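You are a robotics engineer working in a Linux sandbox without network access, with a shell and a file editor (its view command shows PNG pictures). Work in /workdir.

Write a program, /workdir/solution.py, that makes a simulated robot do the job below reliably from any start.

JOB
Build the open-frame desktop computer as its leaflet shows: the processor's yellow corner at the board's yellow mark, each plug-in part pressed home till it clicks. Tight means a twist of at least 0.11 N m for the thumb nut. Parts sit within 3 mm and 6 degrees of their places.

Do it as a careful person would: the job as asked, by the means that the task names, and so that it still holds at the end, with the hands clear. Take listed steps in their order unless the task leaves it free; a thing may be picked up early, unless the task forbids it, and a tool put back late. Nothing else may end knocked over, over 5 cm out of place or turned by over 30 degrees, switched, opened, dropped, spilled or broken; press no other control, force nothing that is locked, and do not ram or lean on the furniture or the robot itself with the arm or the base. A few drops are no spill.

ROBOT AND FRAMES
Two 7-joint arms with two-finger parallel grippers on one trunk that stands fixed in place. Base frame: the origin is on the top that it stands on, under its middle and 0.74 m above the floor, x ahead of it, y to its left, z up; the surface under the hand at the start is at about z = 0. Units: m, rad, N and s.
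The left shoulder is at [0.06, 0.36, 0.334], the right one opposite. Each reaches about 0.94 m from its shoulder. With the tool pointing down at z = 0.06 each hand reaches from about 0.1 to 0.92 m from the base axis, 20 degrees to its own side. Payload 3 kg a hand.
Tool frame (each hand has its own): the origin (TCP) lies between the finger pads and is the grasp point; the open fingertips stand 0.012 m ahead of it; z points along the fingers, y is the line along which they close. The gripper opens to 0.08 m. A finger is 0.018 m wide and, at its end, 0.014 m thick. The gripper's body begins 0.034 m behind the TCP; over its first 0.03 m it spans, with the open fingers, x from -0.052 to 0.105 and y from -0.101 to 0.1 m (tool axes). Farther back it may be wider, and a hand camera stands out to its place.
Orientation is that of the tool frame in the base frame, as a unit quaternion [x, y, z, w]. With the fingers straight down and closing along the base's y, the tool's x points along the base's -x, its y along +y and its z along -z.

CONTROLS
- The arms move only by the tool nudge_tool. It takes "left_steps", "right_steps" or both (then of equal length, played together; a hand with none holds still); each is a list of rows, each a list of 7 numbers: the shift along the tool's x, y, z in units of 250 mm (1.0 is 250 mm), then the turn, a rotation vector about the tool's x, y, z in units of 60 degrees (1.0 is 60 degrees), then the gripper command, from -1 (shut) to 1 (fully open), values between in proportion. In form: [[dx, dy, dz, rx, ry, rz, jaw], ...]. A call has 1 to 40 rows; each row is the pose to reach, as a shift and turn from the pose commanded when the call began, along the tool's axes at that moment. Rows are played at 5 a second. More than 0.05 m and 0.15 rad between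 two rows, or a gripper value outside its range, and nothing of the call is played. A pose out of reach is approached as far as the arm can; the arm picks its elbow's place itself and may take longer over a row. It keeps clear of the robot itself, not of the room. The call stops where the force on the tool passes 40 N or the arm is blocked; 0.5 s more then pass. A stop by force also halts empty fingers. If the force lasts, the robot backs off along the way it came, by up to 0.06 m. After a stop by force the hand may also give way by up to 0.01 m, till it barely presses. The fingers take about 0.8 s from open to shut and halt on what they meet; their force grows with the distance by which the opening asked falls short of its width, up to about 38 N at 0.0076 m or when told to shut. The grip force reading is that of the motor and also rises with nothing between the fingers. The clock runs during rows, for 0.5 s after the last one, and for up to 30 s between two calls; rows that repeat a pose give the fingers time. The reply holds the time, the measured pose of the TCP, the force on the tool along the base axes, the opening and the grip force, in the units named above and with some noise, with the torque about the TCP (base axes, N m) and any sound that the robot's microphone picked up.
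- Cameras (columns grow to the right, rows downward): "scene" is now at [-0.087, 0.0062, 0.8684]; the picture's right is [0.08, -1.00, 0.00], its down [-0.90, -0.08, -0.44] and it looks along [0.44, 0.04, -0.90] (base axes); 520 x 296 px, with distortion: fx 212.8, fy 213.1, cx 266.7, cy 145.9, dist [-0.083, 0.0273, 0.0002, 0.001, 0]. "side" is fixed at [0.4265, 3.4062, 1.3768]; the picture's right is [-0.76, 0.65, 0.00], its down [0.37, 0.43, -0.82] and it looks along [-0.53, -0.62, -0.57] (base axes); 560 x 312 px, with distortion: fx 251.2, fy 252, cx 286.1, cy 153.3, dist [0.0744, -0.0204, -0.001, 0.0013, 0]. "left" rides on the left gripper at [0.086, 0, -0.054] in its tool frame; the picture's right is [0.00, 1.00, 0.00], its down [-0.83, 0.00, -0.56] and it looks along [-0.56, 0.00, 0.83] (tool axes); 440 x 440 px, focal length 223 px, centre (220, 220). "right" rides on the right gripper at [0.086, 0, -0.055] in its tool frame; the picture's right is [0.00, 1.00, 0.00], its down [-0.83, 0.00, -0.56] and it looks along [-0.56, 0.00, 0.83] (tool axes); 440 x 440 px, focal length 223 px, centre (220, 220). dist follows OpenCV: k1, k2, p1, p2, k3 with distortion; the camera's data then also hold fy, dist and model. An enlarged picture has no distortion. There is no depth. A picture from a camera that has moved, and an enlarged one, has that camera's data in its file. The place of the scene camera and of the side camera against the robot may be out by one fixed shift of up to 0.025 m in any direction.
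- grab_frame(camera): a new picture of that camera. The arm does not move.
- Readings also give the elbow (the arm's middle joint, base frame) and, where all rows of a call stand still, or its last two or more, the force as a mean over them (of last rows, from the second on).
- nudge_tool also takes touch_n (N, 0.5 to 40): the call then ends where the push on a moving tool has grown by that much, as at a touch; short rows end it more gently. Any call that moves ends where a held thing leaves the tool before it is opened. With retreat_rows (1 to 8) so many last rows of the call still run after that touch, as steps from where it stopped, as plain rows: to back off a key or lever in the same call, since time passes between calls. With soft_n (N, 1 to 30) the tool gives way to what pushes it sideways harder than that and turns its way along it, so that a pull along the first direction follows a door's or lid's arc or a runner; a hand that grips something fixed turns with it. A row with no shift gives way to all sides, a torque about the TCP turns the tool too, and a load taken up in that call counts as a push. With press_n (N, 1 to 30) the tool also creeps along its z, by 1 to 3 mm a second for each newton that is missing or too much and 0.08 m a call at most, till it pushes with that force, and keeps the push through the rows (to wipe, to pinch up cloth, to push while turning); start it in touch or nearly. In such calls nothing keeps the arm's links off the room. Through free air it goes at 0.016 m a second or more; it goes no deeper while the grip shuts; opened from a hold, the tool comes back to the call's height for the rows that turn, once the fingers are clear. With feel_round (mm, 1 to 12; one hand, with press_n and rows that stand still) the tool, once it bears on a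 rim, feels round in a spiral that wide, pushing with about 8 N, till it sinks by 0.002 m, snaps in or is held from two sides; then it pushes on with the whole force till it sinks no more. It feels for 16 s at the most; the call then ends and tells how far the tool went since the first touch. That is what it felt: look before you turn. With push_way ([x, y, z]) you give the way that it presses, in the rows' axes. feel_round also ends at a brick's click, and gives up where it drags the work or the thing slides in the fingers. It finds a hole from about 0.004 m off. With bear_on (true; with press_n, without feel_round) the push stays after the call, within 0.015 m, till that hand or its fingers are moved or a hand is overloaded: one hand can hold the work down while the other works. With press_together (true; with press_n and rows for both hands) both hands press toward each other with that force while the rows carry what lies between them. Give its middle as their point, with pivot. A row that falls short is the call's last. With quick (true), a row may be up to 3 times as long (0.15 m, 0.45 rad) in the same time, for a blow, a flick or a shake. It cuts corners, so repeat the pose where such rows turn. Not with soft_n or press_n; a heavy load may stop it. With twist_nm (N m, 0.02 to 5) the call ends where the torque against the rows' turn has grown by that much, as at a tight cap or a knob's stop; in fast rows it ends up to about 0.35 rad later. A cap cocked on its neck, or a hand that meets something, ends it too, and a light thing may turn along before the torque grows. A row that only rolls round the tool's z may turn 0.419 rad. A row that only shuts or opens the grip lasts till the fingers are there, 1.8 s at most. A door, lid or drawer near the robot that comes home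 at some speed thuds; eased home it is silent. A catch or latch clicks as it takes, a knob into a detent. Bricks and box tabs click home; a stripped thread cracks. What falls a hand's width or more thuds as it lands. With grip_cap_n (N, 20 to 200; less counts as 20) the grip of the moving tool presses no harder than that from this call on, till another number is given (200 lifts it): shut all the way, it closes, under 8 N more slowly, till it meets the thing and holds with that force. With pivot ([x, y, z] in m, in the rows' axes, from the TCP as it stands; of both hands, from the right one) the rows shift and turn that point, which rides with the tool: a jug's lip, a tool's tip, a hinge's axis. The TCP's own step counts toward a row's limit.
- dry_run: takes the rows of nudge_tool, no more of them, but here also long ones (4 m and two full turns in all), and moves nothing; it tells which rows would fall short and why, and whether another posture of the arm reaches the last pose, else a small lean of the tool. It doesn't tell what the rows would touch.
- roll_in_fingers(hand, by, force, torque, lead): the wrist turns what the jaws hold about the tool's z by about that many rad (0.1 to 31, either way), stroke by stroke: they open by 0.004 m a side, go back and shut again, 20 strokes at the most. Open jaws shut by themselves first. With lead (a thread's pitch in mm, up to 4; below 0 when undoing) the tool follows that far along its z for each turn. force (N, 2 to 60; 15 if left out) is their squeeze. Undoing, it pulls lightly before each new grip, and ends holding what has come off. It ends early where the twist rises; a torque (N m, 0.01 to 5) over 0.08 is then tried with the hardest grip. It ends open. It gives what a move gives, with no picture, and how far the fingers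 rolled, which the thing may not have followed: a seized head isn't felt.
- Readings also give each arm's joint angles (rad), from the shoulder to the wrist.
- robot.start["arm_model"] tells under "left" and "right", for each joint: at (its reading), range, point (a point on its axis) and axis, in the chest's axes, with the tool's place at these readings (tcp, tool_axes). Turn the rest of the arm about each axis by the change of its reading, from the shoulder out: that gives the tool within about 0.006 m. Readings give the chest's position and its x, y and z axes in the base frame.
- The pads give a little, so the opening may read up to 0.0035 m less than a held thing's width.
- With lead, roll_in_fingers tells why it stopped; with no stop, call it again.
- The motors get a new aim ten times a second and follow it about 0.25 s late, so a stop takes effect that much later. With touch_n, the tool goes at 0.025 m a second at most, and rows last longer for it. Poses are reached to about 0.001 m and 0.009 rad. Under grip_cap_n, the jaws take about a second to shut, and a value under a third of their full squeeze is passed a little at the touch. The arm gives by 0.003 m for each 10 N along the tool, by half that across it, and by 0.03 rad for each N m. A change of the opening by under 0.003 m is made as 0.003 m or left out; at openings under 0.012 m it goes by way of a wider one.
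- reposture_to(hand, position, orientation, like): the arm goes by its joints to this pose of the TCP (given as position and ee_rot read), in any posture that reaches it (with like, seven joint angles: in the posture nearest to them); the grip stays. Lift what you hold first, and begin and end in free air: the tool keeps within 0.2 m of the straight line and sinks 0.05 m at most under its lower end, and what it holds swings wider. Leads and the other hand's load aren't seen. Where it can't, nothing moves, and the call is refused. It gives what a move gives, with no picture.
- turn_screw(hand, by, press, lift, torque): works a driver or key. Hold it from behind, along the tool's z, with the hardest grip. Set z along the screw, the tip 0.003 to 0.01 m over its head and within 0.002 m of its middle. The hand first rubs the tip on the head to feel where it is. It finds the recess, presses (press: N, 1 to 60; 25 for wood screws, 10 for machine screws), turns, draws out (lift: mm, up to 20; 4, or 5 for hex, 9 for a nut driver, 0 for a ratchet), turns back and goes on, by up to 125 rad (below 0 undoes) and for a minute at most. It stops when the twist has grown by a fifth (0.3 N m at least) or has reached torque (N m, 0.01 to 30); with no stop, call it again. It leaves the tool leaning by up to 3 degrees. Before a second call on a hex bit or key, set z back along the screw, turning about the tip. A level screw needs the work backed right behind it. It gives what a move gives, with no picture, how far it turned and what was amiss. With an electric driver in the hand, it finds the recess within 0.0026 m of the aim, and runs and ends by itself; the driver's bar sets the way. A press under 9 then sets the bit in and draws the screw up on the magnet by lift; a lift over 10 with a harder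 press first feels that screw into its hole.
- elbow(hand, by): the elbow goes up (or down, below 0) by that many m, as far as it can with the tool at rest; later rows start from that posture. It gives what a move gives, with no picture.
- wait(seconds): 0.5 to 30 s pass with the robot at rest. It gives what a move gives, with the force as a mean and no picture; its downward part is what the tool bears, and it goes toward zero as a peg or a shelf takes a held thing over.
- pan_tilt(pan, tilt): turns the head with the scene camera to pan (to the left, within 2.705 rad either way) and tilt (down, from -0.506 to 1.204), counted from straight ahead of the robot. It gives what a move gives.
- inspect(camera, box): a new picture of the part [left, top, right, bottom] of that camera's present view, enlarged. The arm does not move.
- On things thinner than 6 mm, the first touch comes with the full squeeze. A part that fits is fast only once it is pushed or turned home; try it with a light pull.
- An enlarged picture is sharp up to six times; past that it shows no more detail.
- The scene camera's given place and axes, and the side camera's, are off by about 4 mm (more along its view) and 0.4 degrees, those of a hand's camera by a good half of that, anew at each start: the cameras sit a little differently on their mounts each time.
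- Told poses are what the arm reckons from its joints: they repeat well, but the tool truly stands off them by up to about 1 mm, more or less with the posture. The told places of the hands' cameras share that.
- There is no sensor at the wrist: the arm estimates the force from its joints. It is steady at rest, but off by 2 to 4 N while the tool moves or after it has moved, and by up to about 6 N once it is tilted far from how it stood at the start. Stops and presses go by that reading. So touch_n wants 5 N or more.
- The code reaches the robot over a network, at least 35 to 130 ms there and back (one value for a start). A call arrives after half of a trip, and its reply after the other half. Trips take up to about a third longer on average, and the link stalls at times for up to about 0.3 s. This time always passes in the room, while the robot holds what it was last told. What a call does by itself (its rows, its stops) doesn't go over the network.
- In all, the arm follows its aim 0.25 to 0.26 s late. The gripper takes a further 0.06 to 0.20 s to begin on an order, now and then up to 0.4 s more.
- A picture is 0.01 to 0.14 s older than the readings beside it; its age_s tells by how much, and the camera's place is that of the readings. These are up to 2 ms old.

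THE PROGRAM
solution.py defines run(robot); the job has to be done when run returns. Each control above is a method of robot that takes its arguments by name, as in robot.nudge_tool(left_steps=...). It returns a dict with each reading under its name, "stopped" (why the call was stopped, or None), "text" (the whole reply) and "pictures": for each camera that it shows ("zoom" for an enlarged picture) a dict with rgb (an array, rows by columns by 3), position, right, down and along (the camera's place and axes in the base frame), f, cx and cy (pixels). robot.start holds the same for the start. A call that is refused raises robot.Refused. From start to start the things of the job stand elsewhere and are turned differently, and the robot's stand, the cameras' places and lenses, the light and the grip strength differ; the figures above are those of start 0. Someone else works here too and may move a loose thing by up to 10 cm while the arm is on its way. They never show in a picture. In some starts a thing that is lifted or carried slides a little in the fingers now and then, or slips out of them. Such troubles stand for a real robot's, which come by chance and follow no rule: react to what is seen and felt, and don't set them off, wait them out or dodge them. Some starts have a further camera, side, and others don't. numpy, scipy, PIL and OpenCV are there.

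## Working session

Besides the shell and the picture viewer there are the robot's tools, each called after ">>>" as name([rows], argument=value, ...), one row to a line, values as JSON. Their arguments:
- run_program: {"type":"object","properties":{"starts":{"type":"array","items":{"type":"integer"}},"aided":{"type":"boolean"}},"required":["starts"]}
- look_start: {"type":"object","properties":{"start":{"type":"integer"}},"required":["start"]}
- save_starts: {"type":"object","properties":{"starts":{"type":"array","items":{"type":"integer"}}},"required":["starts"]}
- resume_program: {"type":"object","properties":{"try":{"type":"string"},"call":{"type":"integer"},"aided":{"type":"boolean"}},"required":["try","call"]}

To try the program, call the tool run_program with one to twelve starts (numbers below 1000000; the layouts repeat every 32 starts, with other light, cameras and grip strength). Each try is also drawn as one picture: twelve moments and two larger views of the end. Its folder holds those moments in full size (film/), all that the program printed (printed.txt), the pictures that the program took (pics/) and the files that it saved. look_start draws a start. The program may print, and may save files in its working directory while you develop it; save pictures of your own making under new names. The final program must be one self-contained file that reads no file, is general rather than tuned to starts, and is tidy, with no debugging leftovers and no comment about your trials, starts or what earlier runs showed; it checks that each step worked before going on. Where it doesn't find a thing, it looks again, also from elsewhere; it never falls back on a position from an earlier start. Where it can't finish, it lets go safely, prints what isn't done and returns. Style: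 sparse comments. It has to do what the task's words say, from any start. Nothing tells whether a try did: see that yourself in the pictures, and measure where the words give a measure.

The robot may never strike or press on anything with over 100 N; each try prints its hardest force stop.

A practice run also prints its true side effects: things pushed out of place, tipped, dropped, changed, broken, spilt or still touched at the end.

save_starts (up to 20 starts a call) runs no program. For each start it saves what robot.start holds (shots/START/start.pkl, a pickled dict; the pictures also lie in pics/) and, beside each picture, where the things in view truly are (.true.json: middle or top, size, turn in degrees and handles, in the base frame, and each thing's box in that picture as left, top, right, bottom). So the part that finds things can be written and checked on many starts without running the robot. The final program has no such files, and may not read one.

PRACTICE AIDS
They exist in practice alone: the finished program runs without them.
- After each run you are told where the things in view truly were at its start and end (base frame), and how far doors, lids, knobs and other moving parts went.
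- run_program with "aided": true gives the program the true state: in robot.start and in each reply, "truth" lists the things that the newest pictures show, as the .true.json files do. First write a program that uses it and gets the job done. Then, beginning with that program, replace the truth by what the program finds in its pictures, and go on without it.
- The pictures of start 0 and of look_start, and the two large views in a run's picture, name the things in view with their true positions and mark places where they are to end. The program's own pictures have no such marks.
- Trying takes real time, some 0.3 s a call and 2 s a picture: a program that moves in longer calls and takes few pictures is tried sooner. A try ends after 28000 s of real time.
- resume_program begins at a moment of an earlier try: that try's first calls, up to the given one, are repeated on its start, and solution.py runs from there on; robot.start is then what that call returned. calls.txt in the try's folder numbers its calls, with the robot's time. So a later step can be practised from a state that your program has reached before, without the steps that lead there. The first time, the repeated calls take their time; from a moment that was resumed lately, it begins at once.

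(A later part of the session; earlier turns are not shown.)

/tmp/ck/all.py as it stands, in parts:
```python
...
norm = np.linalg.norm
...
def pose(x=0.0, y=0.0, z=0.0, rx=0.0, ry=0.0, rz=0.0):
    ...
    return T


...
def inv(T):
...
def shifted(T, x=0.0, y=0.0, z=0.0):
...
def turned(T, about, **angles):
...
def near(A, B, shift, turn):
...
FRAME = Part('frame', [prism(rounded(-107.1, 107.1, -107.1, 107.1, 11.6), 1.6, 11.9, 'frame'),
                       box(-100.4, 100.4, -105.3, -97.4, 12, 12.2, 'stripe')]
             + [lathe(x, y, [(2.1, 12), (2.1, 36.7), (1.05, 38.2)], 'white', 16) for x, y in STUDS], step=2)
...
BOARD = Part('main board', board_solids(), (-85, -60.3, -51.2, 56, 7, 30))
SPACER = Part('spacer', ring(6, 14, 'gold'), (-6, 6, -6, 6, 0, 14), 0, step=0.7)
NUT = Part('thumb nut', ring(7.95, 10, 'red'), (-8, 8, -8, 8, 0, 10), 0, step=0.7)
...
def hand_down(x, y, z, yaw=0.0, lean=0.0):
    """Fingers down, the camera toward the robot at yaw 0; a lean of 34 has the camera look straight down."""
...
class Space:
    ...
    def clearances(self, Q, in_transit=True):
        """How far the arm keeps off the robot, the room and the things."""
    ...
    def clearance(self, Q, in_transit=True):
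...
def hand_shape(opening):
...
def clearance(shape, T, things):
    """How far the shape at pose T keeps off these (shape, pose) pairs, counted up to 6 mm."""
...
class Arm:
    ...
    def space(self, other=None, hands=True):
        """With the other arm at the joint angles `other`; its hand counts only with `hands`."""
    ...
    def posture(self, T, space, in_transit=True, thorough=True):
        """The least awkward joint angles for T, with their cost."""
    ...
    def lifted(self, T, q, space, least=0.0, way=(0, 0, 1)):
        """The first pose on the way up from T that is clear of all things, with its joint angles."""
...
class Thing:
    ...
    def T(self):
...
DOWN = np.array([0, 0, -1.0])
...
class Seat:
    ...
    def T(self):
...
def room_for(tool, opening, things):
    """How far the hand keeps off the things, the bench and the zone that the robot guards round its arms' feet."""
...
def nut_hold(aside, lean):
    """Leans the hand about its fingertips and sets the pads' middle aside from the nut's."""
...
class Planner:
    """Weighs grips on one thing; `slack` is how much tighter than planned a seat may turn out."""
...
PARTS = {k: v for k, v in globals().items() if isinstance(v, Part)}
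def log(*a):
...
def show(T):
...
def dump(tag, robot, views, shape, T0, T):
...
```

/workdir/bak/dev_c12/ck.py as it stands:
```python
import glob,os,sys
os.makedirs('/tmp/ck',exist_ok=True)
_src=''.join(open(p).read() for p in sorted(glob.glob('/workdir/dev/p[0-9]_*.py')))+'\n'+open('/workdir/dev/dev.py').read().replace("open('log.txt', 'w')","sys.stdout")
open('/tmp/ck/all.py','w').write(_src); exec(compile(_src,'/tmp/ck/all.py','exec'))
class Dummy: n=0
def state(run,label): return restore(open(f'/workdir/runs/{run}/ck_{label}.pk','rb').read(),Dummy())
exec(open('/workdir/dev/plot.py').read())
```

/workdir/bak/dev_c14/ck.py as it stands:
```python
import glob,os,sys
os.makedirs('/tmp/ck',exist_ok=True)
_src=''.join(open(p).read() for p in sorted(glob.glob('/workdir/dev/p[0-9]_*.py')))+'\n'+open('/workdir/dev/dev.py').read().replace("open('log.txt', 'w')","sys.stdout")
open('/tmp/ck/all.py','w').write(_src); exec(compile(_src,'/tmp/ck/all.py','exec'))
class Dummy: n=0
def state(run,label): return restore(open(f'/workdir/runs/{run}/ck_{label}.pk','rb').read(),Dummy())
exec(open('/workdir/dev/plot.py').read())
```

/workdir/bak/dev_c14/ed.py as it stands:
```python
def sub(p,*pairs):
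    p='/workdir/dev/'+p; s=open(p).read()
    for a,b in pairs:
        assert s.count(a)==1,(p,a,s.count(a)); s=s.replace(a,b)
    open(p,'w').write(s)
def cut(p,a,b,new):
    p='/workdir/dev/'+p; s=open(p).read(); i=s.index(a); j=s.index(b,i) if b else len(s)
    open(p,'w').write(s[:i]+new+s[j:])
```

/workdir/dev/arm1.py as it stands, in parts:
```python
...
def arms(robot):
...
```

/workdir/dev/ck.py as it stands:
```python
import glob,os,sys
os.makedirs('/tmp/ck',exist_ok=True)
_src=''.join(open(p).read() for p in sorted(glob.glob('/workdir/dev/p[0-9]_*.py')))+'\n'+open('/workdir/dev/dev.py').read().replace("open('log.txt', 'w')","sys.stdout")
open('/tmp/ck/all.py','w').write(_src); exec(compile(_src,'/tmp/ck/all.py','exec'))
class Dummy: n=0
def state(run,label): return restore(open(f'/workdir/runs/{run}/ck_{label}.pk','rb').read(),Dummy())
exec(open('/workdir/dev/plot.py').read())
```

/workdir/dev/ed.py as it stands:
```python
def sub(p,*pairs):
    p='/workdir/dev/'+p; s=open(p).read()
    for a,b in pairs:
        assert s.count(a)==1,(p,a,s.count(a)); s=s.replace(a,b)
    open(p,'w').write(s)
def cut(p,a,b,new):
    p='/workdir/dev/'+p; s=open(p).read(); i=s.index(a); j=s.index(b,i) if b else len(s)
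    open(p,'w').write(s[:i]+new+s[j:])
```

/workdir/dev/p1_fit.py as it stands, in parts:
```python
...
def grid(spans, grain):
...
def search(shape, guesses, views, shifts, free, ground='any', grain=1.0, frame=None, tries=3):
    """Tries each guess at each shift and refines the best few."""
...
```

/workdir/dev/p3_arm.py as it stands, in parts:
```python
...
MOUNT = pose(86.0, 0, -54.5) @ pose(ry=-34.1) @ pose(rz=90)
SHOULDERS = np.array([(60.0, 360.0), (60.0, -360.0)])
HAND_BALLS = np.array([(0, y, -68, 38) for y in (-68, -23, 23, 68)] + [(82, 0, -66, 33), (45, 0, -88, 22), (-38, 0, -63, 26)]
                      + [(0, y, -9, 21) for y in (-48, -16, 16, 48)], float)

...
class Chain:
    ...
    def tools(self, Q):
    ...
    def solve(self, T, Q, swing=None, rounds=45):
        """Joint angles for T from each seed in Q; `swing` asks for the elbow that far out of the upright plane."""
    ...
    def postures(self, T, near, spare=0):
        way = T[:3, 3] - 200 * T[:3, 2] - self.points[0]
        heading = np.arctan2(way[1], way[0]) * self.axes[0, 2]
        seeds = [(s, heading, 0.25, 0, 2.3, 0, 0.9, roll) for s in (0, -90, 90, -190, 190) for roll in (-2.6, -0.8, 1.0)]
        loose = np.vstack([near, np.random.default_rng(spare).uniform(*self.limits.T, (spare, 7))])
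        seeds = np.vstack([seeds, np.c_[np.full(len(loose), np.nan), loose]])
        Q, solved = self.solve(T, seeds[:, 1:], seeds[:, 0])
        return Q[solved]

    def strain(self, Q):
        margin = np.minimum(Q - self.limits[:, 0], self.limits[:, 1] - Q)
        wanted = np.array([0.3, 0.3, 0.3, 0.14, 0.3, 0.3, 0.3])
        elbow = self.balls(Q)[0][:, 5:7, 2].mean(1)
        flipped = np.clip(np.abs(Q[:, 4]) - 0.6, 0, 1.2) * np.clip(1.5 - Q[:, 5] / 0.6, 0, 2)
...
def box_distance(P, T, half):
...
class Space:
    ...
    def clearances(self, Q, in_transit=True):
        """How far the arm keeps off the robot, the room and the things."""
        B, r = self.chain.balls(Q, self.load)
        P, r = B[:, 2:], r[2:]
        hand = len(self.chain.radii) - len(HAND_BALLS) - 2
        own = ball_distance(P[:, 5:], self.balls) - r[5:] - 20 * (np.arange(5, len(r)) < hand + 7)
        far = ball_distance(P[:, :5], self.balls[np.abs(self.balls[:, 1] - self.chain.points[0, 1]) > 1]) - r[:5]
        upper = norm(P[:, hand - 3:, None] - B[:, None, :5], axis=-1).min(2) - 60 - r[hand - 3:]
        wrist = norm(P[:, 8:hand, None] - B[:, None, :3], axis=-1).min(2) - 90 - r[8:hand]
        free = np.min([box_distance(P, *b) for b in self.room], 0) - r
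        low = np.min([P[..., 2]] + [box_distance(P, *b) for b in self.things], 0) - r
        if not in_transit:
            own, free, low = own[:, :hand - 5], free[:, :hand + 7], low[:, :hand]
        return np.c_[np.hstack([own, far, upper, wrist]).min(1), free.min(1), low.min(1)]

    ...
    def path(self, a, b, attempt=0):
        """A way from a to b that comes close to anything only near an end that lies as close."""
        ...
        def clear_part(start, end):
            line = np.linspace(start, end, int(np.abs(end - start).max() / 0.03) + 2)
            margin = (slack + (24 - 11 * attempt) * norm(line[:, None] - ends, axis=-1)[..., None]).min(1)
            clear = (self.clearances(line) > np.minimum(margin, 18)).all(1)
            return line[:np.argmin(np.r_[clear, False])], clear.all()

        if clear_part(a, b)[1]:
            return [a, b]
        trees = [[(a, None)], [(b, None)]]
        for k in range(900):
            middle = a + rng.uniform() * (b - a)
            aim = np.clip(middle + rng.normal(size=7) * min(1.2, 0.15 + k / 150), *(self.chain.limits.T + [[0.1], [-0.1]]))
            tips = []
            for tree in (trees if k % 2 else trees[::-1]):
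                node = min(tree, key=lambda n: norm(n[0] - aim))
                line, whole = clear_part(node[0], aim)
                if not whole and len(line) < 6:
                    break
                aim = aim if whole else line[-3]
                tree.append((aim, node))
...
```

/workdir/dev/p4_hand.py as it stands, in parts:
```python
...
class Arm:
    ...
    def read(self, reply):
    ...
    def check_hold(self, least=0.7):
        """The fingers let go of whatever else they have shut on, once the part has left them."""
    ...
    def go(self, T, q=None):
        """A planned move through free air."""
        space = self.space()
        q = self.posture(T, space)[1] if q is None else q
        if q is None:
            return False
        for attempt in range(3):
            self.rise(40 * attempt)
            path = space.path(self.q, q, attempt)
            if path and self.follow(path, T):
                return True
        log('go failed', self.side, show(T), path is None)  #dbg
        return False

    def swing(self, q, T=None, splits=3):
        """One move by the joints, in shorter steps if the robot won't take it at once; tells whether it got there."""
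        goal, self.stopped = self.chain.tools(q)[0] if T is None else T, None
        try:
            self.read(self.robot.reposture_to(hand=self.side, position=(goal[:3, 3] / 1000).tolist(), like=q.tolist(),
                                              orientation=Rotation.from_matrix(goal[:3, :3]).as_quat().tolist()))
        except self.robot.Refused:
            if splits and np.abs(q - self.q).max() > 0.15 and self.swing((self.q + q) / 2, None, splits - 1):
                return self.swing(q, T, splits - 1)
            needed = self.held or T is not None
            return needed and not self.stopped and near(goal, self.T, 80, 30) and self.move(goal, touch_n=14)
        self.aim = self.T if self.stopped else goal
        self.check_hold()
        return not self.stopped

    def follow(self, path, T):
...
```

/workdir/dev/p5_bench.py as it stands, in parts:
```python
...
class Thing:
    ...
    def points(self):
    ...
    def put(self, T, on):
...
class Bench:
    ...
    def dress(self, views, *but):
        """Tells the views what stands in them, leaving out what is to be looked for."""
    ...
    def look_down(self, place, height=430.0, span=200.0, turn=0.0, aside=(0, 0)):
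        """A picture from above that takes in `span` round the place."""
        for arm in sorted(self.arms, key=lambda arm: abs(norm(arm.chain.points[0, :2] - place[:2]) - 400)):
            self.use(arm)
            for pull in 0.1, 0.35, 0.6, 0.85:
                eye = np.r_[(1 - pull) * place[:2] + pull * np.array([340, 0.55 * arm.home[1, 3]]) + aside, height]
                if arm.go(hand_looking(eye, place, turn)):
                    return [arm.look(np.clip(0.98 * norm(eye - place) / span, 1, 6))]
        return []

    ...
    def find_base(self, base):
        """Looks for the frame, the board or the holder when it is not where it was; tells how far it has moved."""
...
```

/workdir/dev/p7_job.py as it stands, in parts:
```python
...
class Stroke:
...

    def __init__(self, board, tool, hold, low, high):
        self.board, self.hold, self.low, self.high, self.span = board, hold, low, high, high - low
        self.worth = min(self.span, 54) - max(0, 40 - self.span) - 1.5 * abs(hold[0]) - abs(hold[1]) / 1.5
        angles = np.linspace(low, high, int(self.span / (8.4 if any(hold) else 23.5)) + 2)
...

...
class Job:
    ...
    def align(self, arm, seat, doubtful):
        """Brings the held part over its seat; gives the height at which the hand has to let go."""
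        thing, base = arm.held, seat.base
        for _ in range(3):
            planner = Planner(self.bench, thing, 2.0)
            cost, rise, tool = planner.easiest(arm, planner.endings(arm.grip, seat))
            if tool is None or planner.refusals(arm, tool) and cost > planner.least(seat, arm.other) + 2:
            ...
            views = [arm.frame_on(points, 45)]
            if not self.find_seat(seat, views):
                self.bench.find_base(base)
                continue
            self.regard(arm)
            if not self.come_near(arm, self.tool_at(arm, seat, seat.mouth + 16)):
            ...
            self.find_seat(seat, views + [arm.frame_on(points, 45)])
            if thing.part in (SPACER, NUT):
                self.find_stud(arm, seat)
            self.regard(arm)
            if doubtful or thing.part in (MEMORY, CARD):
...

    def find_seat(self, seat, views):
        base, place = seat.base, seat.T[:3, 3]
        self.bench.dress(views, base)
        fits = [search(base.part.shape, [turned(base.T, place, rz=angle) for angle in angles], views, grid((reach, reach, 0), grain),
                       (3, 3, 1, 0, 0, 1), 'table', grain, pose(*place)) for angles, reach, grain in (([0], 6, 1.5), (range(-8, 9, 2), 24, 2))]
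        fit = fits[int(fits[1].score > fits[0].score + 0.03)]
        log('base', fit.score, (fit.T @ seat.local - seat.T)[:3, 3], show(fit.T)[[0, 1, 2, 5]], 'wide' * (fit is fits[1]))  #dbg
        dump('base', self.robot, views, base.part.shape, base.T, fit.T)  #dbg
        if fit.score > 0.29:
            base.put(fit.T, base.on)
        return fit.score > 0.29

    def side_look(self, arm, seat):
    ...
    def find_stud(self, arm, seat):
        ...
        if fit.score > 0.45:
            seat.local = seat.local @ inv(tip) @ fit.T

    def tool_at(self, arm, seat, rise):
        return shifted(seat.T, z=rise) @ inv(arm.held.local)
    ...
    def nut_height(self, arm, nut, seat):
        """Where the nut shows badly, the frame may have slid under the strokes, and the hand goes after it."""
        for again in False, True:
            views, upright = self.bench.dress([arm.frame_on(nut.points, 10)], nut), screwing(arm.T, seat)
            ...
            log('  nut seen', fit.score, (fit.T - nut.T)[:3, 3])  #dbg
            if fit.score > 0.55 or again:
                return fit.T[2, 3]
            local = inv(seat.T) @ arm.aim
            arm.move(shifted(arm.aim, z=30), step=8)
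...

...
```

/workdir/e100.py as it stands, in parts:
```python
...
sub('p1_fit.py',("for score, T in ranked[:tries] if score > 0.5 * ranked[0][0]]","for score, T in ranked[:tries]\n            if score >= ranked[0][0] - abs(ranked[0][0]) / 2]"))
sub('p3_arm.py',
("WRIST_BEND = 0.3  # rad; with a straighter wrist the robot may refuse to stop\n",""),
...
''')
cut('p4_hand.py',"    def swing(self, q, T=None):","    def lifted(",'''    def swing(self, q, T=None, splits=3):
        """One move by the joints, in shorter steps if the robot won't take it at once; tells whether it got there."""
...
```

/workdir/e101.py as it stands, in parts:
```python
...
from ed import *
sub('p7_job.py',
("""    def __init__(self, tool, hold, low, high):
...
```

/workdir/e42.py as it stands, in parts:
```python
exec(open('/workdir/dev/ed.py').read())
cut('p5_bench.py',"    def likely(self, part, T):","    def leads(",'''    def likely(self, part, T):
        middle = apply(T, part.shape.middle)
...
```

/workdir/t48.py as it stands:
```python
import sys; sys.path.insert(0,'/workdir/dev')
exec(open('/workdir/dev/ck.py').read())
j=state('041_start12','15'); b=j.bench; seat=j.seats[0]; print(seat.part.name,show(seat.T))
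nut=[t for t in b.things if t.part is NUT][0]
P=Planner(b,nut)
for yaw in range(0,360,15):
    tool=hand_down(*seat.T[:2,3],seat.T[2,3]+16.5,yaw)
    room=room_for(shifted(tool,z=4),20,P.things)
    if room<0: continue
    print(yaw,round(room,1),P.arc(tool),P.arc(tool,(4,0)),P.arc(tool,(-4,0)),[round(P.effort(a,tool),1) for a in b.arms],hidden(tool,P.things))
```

```bash
cd /workdir && grep -n -A8 '^FOOTING' dev/p2_parts.py; cat >> t48.py <<'E'
names={id(p.shape):k for k,p in PARTS.items()}
for yaw in range(296,345,4):
    tool=hand_down(*seat.T[:2,3],seat.T[2,3]+16.5,yaw)@nut_hold(4,0)
    hs=hand_shape(19.5)
    print(yaw,[(names.get(id(s),'wall'),round(clearance(hs,tool,[(s,T)]),1)) for s,T in P.things if clearance(hs,tool,[(s,T)])<6], round(room_for(tool,19.5,P.things),1))
E
python3 t48.py | tail -13
```

```text
85:FOOTING = Part('robot', [lathe(0, 0, [(54, 0), (54, 20), (44, 70)], 'frame'), box(-80, 68, -30, 30, 60, 135, 'black')] + [
86-    solid.moved(pose(60, y)) for y in (-360, 360) for solid in (
87-        prism([(14, -96), (14, 96), (-140, -74), (-140, 74)], 0, 16, 'white'),
88-        Solid([(*p, z) for x, r, z in ((0, 74, 0), (0, 74, 30), (0, 57, 140), (-90, 66, 0), (-90, 60, 95))
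89-               for p in circle(x, 0, r)], 'white'),
90-        lathe(0, 0, [(58, 140), (58, 333)], 'white'))], step=5)
91-FRAME = Part('frame', [prism(rounded(-107.1, 107.1, -107.1, 107.1, 11.6), 1.6, 11.9, 'frame'),
92-                       box(-100.4, 100.4, -105.3, -97.4, 12, 12.2, 'stripe')]
93-             + [lathe(x, y, [(2.1, 12), (2.1, 36.7), (1.05, 38.2)], 'white', 16) for x, y in STUDS], step=2)
296 [('FOOTING', np.float64(-13.2)), ('BOARD', np.float64(-3.3))] -13.2
300 [('FOOTING', np.float64(-13.7)), ('BOARD', np.float64(-1.4))] -13.7
304 [('FOOTING', np.float64(-10.5)), ('BOARD', np.float64(0.4))] -10.5
308 [('FOOTING', np.float64(-8.4)), ('BOARD', np.float64(2.3))] -8.4
312 [('FOOTING', np.float64(-10.7)), ('BOARD', np.float64(4.0))] -10.7
316 [('FOOTING', np.float64(-7.1)), ('BOARD', np.float64(4.5))] -7.1
320 [('FOOTING', np.float64(-3.0)), ('BOARD', np.float64(4.5))] -3.0
324 [('FOOTING', np.float64(1.4)), ('BOARD', np.float64(4.5))] 1.4
328 [('FOOTING', np.float64(5.8)), ('BOARD', np.float64(4.5))] 4.5
332 [('BOARD', np.float64(4.5))] 4.5
336 [('BOARD', np.float64(4.0))] 4.0
340 [('BOARD', np.float64(2.8))] 2.8
344 [('BOARD', np.float64(1.5))] 1.5
```

```bash
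cd /workdir && python3 - <<'E'
import sys; sys.path.insert(0,'dev')
from ed import *
sub('p3_arm.py',
("""        Q, solved = self.solve(T, seeds[:, 1:], seeds[:, 0])
        return Q[solved]
""","""        Q, solved = self.solve(T, seeds[:, 1:], seeds[:, 0])
        mirrored = Q[solved & (np.abs(Q[:, 2]) > 1.6)] * (1, -1, 1, 1, 1, 1, 1)
        if len(mirrored):
            mirrored[:, [0, 2]] -= np.pi * np.sign(mirrored[:, [0, 2]])
            Q, solved = (np.concatenate(pair) for pair in zip((Q, solved), self.solve(T, mirrored, rounds=6)))
        return Q[solved]
"""),
("""        free = np.min([box_distance(P, *b) for b in self.room], 0) - r
""","""        free = np.min([box_distance(P, *b) for b in self.room], 0) - r - ELBOW_PLAY * (np.arange(len(r)) < 8)
"""),
("""        trees = [[(a, None)], [(b, None)]]
""","""        trees, (low, high) = [[(a, None)], [(b, None)]], self.chain.limits.T
        low, high = np.fmin(low + (0.45, 0.58, 0.7, 0.5, 0.2, 0.2, 0.1), ends.min(0)), np.fmax(high - (0.45, 0.5, 0.7, 0.1, 0.2, 0.5, 0.1), ends.max(0))
"""),
("""*(self.chain.limits.T + [[0.1], [-0.1]]))""","""low, high)"""),
("""SHOULDERS = np.array([(60.0, 360.0), (60.0, -360.0)])
""","""SHOULDERS = np.array([(60.0, 360.0), (60.0, -360.0)])
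ELBOW_PLAY = 25  # the robot may set its elbow this far from where it was asked to
"""))
sub('p4_hand.py',
("""            if path and self.follow(path, T):
                return True
""","""            if path and self.follow(path, T):
                return True
            if path and self.stopped == 'leant':
                break
"""),
("""        goal, self.stopped = self.chain.tools(q)[0] if T is None else T, None
        try:
            self.read(self.robot.reposture_to(hand=self.side, position=(goal[:3, 3] / 1000).tolist(), like=q.tolist(),
                                              orientation=Rotation.from_matrix(goal[:3, :3]).as_quat().tolist()))
        except self.robot.Refused:
""","""        goal, start, self.stopped = self.chain.tools(q)[0] if T is None else T, (self.T, self.q), None
        try:
            self.reposture(goal, q)
        except self.robot.Refused:
"""),
("""        self.aim = self.T if self.stopped else goal
        self.check_hold()
""","""        if self.stopped and 'leant on' in self.text:
            with contextlib.suppress(self.robot.Refused):
                self.reposture(*start)
            self.stopped = 'leant'
        self.aim = self.T if self.stopped else goal
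        self.check_hold()
"""),
("""    def swing(self, q, T=None, splits=3):
""","""    def reposture(self, T, q):
        self.read(self.robot.reposture_to(hand=self.side, position=(T[:3, 3] / 1000).tolist(), like=q.tolist(),
                                          orientation=Rotation.from_matrix(T[:3, :3]).as_quat().tolist()))

    def swing(self, q, T=None, splits=3):
"""))
sub('p5_bench.py',
("""        for arm in sorted(self.arms, key=lambda arm: abs(norm(arm.chain.points[0, :2] - place[:2]) - 400)):
""","""        for arm in sorted(self.arms, key=lambda arm: (bool(arm.held), abs(norm(arm.chain.points[0, :2] - place[:2]) - 400))):
"""))
sub('p7_job.py',
("""        thing, base = arm.held, seat.base
        for _ in range(3):
            planner = Planner(self.bench, thing, 2.0)
""","""        thing, base, sure = arm.held, seat.base, doubtful
        for _ in range(4):
            planner = Planner(self.bench, thing, 2.0)
"""),
("""            if not self.find_seat(seat, views):
                self.bench.find_base(base)
                continue
""","""            if not self.find_seat(seat, views, not sure):
                sure = True
                self.bench.find_base(base)
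                continue
"""),
("""    def find_seat(self, seat, views):
        base, place = seat.base, seat.T[:3, 3]
        self.bench.dress(views, base)
        fits = [search(base.part.shape, [turned(base.T, place, rz=angle) for angle in angles], views, grid((reach, reach, 0), grain),
                       (3, 3, 1, 0, 0, 1), 'table', grain, pose(*place)) for angles, reach, grain in (([0], 6, 1.5), (range(-8, 9, 2), 24, 2))]
        fit = fits[int(fits[1].score > fits[0].score + 0.03)]
        log('base', fit.score, (fit.T @ seat.local - seat.T)[:3, 3], show(fit.T)[[0, 1, 2, 5]], 'wide' * (fit is fits[1]))  #dbg
        dump('base', self.robot, views, base.part.shape, base.T, fit.T)  #dbg
        if fit.score > 0.29:
            base.put(fit.T, base.on)
        return fit.score > 0.29
""","""    def find_seat(self, seat, views, wary=False):
        \"\"\"Corrects the pose of the seat's base; tells whether it is about where it was. The bare frame shows too little
        from close by to be followed far.\"\"\"
        base, place = seat.base, seat.T[:3, 3]
        self.bench.dress(views, base)

        def best(angles, reach, grain):
            guesses = [turned(base.T, place, rz=angle) for angle in angles]
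            return search(base.part.shape, guesses, views, grid((reach, reach, 0), grain), (3, 3, 1, 0, 0, 1), 'table', grain, pose(*place))

        fit = best([0], 6, 1.5)
        wide = best(range(-8, 9, 2), 24, 2) if wary or base.part is BOARD else fit
        log('base', fit.score, (fit.T @ seat.local - seat.T)[:3, 3], show(fit.T)[[0, 1, 2, 5]], *(['wide', wide.score, (wide.T @ seat.local - seat.T)[:3, 3]] * int(wide.score > fit.score + 0.03)))  #dbg
        if wide.score > fit.score + 0.03:
            if base.part is FRAME and not near(fit.T @ seat.local, wide.T @ seat.local, 3, 2):
                return False
            fit = wide
        dump('base', self.robot, views, base.part.shape, base.T, fit.T)  #dbg
        if fit.score > 0.29:
            base.put(fit.T, base.on)
        return fit.score > 0.29
"""),
("""        \"\"\"Where the nut shows badly, the frame may have slid under the strokes, and the hand goes after it.\"\"\"
""","""        \"\"\"The frame may slide under the strokes, so the hand goes after the nut; where that shows badly, after the board.\"\"\"
"""),
("""            if fit.score > 0.55 or again:
                return fit.T[2, 3]
""","""            if fit.score > 0.55:
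                seat.base.put(shifted(seat.base.T, *(fit.T - nut.T)[:2, 3] / 2), None)
            if fit.score > 0.55 or again:
                return fit.T[2, 3]
"""))
E
grep -n "sure" dev/p7_job.py; sed -n '/^def search/,/^    return max/p' dev/p1_fit.py
```

```text
423:        thing, base, sure = arm.held, seat.base, doubtful
435:            if not self.find_seat(seat, views, not sure):
436:                sure = True
def search(shape, guesses, views, shifts, free, ground='any', grain=1.0, frame=None, tries=3):
    """Tries each guess at each shift and refines the best few."""
    ranked = []
    for T in guesses:
        scores = scan(shape, T, views, shifts, ground, grain)
        for _ in range(max(1, tries // len(guesses))):
            best = shifts[scores.argmax()]
            ranked.append((scores.max(), shifted(T, *best)))
            scores[norm(shifts[:, :2] - best[:2], axis=1) < 1.5 * grain] = 0
    ranked.sort(key=lambda pair: -pair[0])
    reach = tuple(r for r in (4.0, 2.5) if r < 1.6 * grain) + (1.5, 0.8, 0.5, 0.4)
    fits = [refine(shape, T, views, free, ground, frame, reach) for score, T in ranked[:tries]
            if score >= ranked[0][0] - abs(ranked[0][0]) / 2]
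    return max(fits, key=lambda fit: fit.score)
```

```bash
cd /workdir && grep -h '^stud' runs/04[1]_*/log.txt runs/038_*/log.txt | awk '{print $2}' | sort -n | awk '{a[NR]=$1} END{for(i=1;i<=12;i++) printf "%s ", a[i]; print "n",NR, "median",a[int(NR/2)]}'; grep -h '^stud' runs/04[1]_*/log.txt runs/038_*/log.txt | awk '{split($3,v,","); d=sqrt(v[1]^2+v[2]^2); if(d>1.3) print}' | head; grep -h '^base' runs/041_start[1368]/log.txt runs/041_start9/log.txt runs/041_start1[23]/log.txt | awk '{print $2}' | sort -n | awk '{a[NR]=$1} END{for(i=1;i<=25;i++) printf "%s ", a[i]; print "n",NR, "median",a[int(NR/2)]}'; grep -h 'find base' runs/0*/log.txt
```

```text
0.19 0.2 0.21 0.26 0.27 0.52 0.61 0.64 0.66 0.67 0.68 0.69 n 114 median 0.74
stud 0.84 0.1,1.6
stud 0.83 0.6,1.5
stud 0.71 2.4,-1.1
stud 0.71 -1.2,0.8
stud 0.2 2.6,-2.3
stud 0.78 1.3,0.5
stud 0.61 0.6,2.2
stud 0.64 -0.9,1.1
stud 0.26 1.3,1.6
stud 0.27 0.1,-1.6
0.34 0.34 0.36 0.36 0.36 0.36 0.37 0.37 0.37 0.37 0.37 0.38 0.38 0.38 0.38 0.38 0.38 0.38 0.38 0.39 0.39 0.39 0.39 0.39 0.4 n 317 median 0.5
find base 0.54 352.9,-60.6,30.0,-0.0,0.0,-87.8
find base 0.53 352.7,-60.6,30.0,-0.0,0.0,-87.7
find base 0.56 352.7,-60.9,30.0,-0.0,0.0,-87.8
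find base 0.38 346.7,-75.1,29.3,0.0,-0.0,-93.8
find base 0.57 325.4,47.7,29.2,0.0,-0.0,-95.9
find base 0.53 321.7,53.7,29.4,-0.0,0.0,-101.6
find base 0.76 314.1,-357.1,0.1,-0.0,-0.0,-88.6
find base 0.55 379.9,-50.7,28.9,-0.0,-0.0,-94.5
find base 0.57 299.0,-140.7,0.8,0.0,-0.1,-69.1
find base 0.64 374.5,110.1,0.1,0.0,-0.1,179.4
find base 0.11 427.5,103.9,0.1,0.0,-0.1,151.2
find base 0.7 309.3,35.8,0.1,0.0,-0.1,174.2
find base 0.78 309.4,34.6,-1.0,0.0,-0.1,174.3
```

```bash
cd /workdir && grep -E '^stud 0\.[12]' runs/04[1]_*/log.txt runs/038_*/log.txt; python3 - <<'E'
import sys; sys.path.insert(0,'dev')
from ed import *
sub('p7_job.py',
("""        thing, base, sure = arm.held, seat.base, doubtful
""","""        thing, base, sure = arm.held, seat.base, doubtful and seat.base.part is FRAME
        if sure:
            self.bench.find_base(base)
"""),
("""            if thing.part in (SPACER, NUT):
                self.find_stud(arm, seat)
""","""            if thing.part in (SPACER, NUT) and not self.find_stud(arm, seat) and not sure:
                sure = True
                self.bench.find_base(base)
                continue
"""),
("""            seat.local = seat.local @ inv(tip) @ fit.T
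""","""            seat.local = seat.local @ inv(tip) @ fit.T
        return fit.score > 0.45
"""))
E
grep -n "def find_base" -A18 dev/p5_bench.py | head -3; grep -B3 -A3 MISSED runs/041_start12/log.txt runs/041_start15/log.txt | cut -c1-220 | sed 's/runs.041_start..\/log.txt//'; grep -B6 -A2 'glide failed' runs/041_start6/log.txt | cut -c1-200 | head -30
```

```text
runs/038_start11/log.txt:stud 0.2 2.6,-2.3
runs/038_start9/log.txt:stud 0.26 1.3,1.6
runs/038_start9/log.txt:stud 0.27 0.1,-1.6
runs/038_start9/log.txt:stud 0.21 1.3,-1.3
runs/038_start9/log.txt:stud 0.19 1.5,-1.3
239:    def find_base(self, base):
240-        """Looks for the frame, the board or the holder when it is not where it was; tells how far it has moved."""
241-        for arm in self.arms:
-locate power button 0.6 0.28 -3.2,-246.4,8.2,122.3,-89.5,111.2 moved 0.2,0.0,-0.4,-0.2,-0.1,-0.7
-room 1.33
-#1581 nudge_tool {'touch_n': 7} z 25.3 F 0.9,-0.2,1.1 Mz 0.26 w 34.6 right hand out of reach, approached as far as the arm can: row 8 (row 8: the arm would meet the robot's body; short by 0.006 m
:MISSED 0.2,-0.2,-14.3,0.4,-0.2,-0.1
-pinches 4.1,3.5,3.5,5.9,4.0,3.2,4.1,8.5,6.4,9.5,10.0,2.8,3.9,3.5,6.6,9.1,5.1,3.4,7.9,13.7,3.1,8.9,6.3,15.1
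-excess inf 5 rough 5.76
-plan power button 5.76 right grip 12.9,-11.8,16.0,-90.0,-0.1,48.2 depth 11.16 open 25.11 -3.3,-226.5,20.9,179.6,-42.2,-36.2 None
--
-locate power button 0.68 0.25 -3.3,-246.4,8.4,122.9,-89.4,111.2 moved 0.1,-0.0,-0.1,-0.0,0.0,-0.1
-room 6.0
-#1592 nudge_tool {'touch_n': 7} z 31.7 F 0.5,0.1,-0.5 Mz 0.26 w 24.6 right hand out of reach, approached as far as the arm can: row 6 (row 6: the arm would meet the robot's body; short by 0.004 m
:MISSED 0.4,0.1,-14.1,0.2,0.1,0.0
-pinches 4.0,4.9,5.2,6.9,3.4,6.9,5.8,6.6,3.1,2.7,8.5,3.5,7.7,6.4,3.7,5.2,4.2,6.1,7.4,4.6,6.0,3.9,8.3,8.8
-excess inf 2 rough 6.04
-plan power button 6.04 left grip 9.1,-1.0,17.9,-164.4,42.9,12.1 depth 21.63 open 29.01 6.3,-231.2,17.4,178.7,-46.2,-113.6 None
--
-locate processor 0.75 0.33 530.5,185.2,1.0,-0.4,0.0,-31.9 moved 0.0,-0.1,0.6,-0.3,0.1,0.0
-room 3.4
-#2078 nudge_tool {'touch_n': 7} z 18.8 F -0.1,-0.6,2.3 Mz 0.06 w 50.3 stopped in row 6 (left hand): TOUCH (on line)
:MISSED 0.4,-0.6,-4.1,-0.0,0.2,-0.0
-plan processor 13.36 right grip -12.3,0.0,13.7,180.0,0.0,180.0 depth 2.8 open 49.0 520.1,191.7,14.7,-179.6,-0.0,148.1 None
-  tipped 0.75 530.2,185.0,1.2,-0.1,-0.1,-31.7 plain 0.74
-  rivals [(np.float64(0.74), np.float64(0.46)), (np.float64(0.58), np.float64(0.49)), (np.float64(0.59), np.float64(0.5)), (np.float64(0.61), np.float64(0.48))]
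nut end 4.44 3.89 N 43.8 t 1039.9
== checkpoint 13 call 596 t 1042.5 real 823
plan thumb nut 5.01 right grip 0.0,0.0,14.0,180.0,0.0,180.0 depth 8 open 32.0 133.5,217.3,14.0,180.0,0.0,-100.0 None
locate thumb nut 0.75 0.38 132.6,218.0,1.1,0.1,-0.0,80.0 moved -0.9,0.7,1.0,0.1,0.1,0.0
#601 reposture_to REFUSED it found no way there; nothing moved
#602 nudge_tool {'touch_n': 14} z 80.4 F 2.3,0.0,-0.7 Mz -0.02 w 50.2 right hand out of reach, approached as far as the arm can: row 3 (row 3: the arm would meet the other arm; short by 0.003 m and 0.
glide failed right 132.7,217.9,80.1,179.9,0.0,-100.0 False
plan thumb nut 6.75 left grip 0.0,0.0,12.3,180.0,0.0,180.0 depth 9.7 open 32.0 132.6,218.0,13.4,-180.0,0.1,-30.0 None
#604 reposture_to REFUSED it found no way there; nothing moved
#605 nudge_tool {'touch_n': 14} z 82.8 F 1.9,0.1,-0.7 Mz -0.16 w 50.2 right hand out of reach, approached as far as the arm can: row 1 (row 1: the arm would meet the other arm; short by 0.012 m and 0.
glide failed right 135.4,217.5,110.4,-180.0,-0.2,-100.0 False
locate thumb nut 0.7 0.44 132.8,219.3,-0.4,0.0,-0.1,150.0 moved 0.2,1.3,-1.5,0.0,0.1,0.0
#614 reposture_to REFUSED it found no way there; nothing moved
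#616 reposture_to REFUSED it found no way there; nothing moved
#617 reposture_to REFUSED it found no way there; nothing moved
#618 reposture_to REFUSED it found no way there; nothing moved
#619 nudge_tool {'touch_n': 14} z 82.0 F 1.0,-1.1,0.8 Mz 0.05 w 49.8 left hand out of reach, approached as far as the arm can: row 1 (row 1: the arm would meet the robot's body; short by 0.007 m and 0
glide failed left 133.0,219.2,81.1,180.0,0.1,-30.0 False
plan thumb nut 7.54 right grip 0.0,0.0,14.0,180.0,0.0,180.0 depth 8 open 32.0 132.8,219.3,13.6,179.9,0.1,-70.0 None
#621 reposture_to REFUSED it found no way there; nothing moved
```

```bash
cd /workdir && python3 mk.py final && wc solution.py && awk 'length>130{print FILENAME": "FNR": "length}' solution.py | wc -l && awk 'length>125' solution.py | wc -l; awk 'length>120' solution.py | wc -l; awk 'length>128{print FNR": "$0}' solution.py; python3 -m pyflakes solution.py 2>&1 | head; grep -n '#' solution.py | grep -v '# ---' 
```

```text
  2583  16940 133616 solution.py
14
33
73
690: SINK = Part('heat sink', [block(3.06 * k, 0, 0.55, 28, 8, 34, 'fins', weight=1.0 if abs(k) == 9 else 0.25) for k in range(-9, 10)]
697:                    disc(0, 0, 25.8, -0.01, 'black', 48), block(0, 0, 26, 1.5, -0.1, 0, 'orange'), block(0, 0, 1.5, 26, -0.1, 0, 'orange')]
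760:     """Where in a view each of a part's paints shows better than the known things explain, in patches no bigger than the part."""
829:         best = np.concatenate([ids[np.argsort(-scores[ids])[:int(100 * spread) + 2]] for ids in map(np.flatnonzero, ups == np.c_[:6])])
1047:         low, high = np.fmin(low + (0.45, 0.58, 0.7, 0.5, 0.2, 0.2, 0.1), ends.min(0)), np.fmax(high - (0.45, 0.5, 0.7, 0.1, 0.2, 0.5, 0.1), ends.max(0))
1125:     ends = np.array([(edge + np.outer((1, 1, 0), (0, opening / 2, 0))) * (1, side, 1) for edge in PAD_EDGES for side in (-1, 1)])
1317:         if gap(self.T, self.home)[0] > 20 and not any(self.go(shifted(self.home, x, 0, z)) for x, z in ((0, 0), (90, 20), (170, -60))):
1411:         return [(T @ pose(*shape.middle), shape.half) for shape, T in self.standing() if shape not in (LEAFLET.shape, FOOTING.shape)]
1758:             options.append((tightness(room if room > 0.3 else min(0.3, room + self.slack)) + (0.7 + rise / 3 if rise else 0), rise))
1876:         (cost, extra, tool), arm = min(((self.easiest(arm, options), arm) for arm in self.bench.arms), key=lambda pair: pair[0][0])
2067:             fits = [fit] + [search(shape, [fit.T @ turn], views, grid((3, 3, 0), 1.5), (3, 3, 1, 0.3, 0.3, 2), 'table', 1.5, axes)
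2085:             slid = search(shape, [arm.T @ pose(ry=angle) @ thing.local for angle in swings], views, shifts, free, 'any', 1, arm.T, 6)
2138:         loose = [other for other in self.bench.things if other is not thing and other.part.body is not None and not other.fitted]
2157:                     and clearance(hand_shape(round(opening)), planned, [(other.part.shape, other.T)]) < 5 and other.part.radius < 100):
2220:             if near(before, thing.local, 15, 10) and between(giver.grip, grip) > -0.7 and self.grasp(taker, thing, grip, grip.width + 10):
2278:             room = min(room_for(shifted(tool, z=8), opening, planner.things), clearance(shape, tool @ thing.local, planner.things))
2329:             return search(base.part.shape, guesses, views, grid((reach, reach, 0), grain), (3, 3, 1, 0, 0, 1), 'table', grain, pose(*place))
2500:                 options += [Stroke(self.bench.board, tool, (aside, lean), low, high)] * int(high - low >= 10 and abs(aside - lean / 12) <= 4)
2549:             fit = search(NUT.shape, [nut.T], views, grid((0, 1, 5), 0.5) @ upright[:3, :3].T, (0.1, 1, 2, 0, 0, 0), 'any', 0.5, upright)
python3.13: No module named pyflakes
99:# Tones as `features` gives them: brightness, red against green, yellow against blue.
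112:HALO = 1.0  # pixels by which blur may swell or shrink an outline
580:# Each has its origin under its middle, with x to the right, y to the rear and z up as the leaflet draws it.
713:DRAB = CARD, SINK, BUTTON  # their colours tell little
878:ELBOW_PLAY = 25  # the robot may set its elbow this far from where it was asked to
1083:# Stretches of a pad's outline: both ends and the way out of the pad.
1363:# How many there are of each loose part, and the score with which one usually shows.
1394:        self.refused, self.barren = [], []  # tool poses that came to nothing; places where a part only seemed to be
1892:# Where else to try, along and across the hand, when a part rests on the rim of its seat.
```

```bash
cd /workdir && python3 mk.py dev m1.py && cat > t49.py <<'E'
import sys; sys.path.insert(0,'/workdir/dev')
exec(open('/workdir/dev/ck.py').read())
j=state('041_start12','1'); b=j.bench; arm=b.arms[1]
T=hand_down(326,-470,16.8,-0.3); c,q=arm.posture(T,arm.space(hands=False),False); print(c,q)
if q is not None:
    print(arm.space().clearances(q)); f,A,qa=arm.lifted(T@pose(-60,0,-32),q,arm.space(),20); print(f,show(A),qa); print(arm.space().path(arm.q,qa))
E
python3 t49.py; cat > sm.sh <<'E'
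for d in runs/$1_start*; do echo "== ${d#runs/}"; grep -E 'LOST|TROUBLE|PUT DOWN|MAKE ROOM|UPSIDE|STOPPED|EXC|leant|blocked|thud|pop|crack|go failed|find base|END' $d/log.txt | sed 's/ [-0-9.,]*,[-0-9.,]*$//; s/^#[0-9]* [a-z_]* .*Mz [-0-9.]* //' | cut -c1-110 | head -${2:-30} | paste -s -d';'; done
E
```

```text
1.4814630253774674 [-0.39  0.28  0.    2.99  0.   -0.13 -0.39]
[[ 60.37  45.01 -14.  ]]
42.07702689180532 [ 386.   -470.31   68.8   180.      0.    179.7 ] [-0.33  0.09  0.    2.88 -0.    0.17 -0.32]
[array([ 0.  , -1.14, -0.  ,  2.54, -0.  ,  1.74,  0.  ]), array([-0.33,  0.09,  0.  ,  2.88, -0.  ,  0.17, -0.32])]
```

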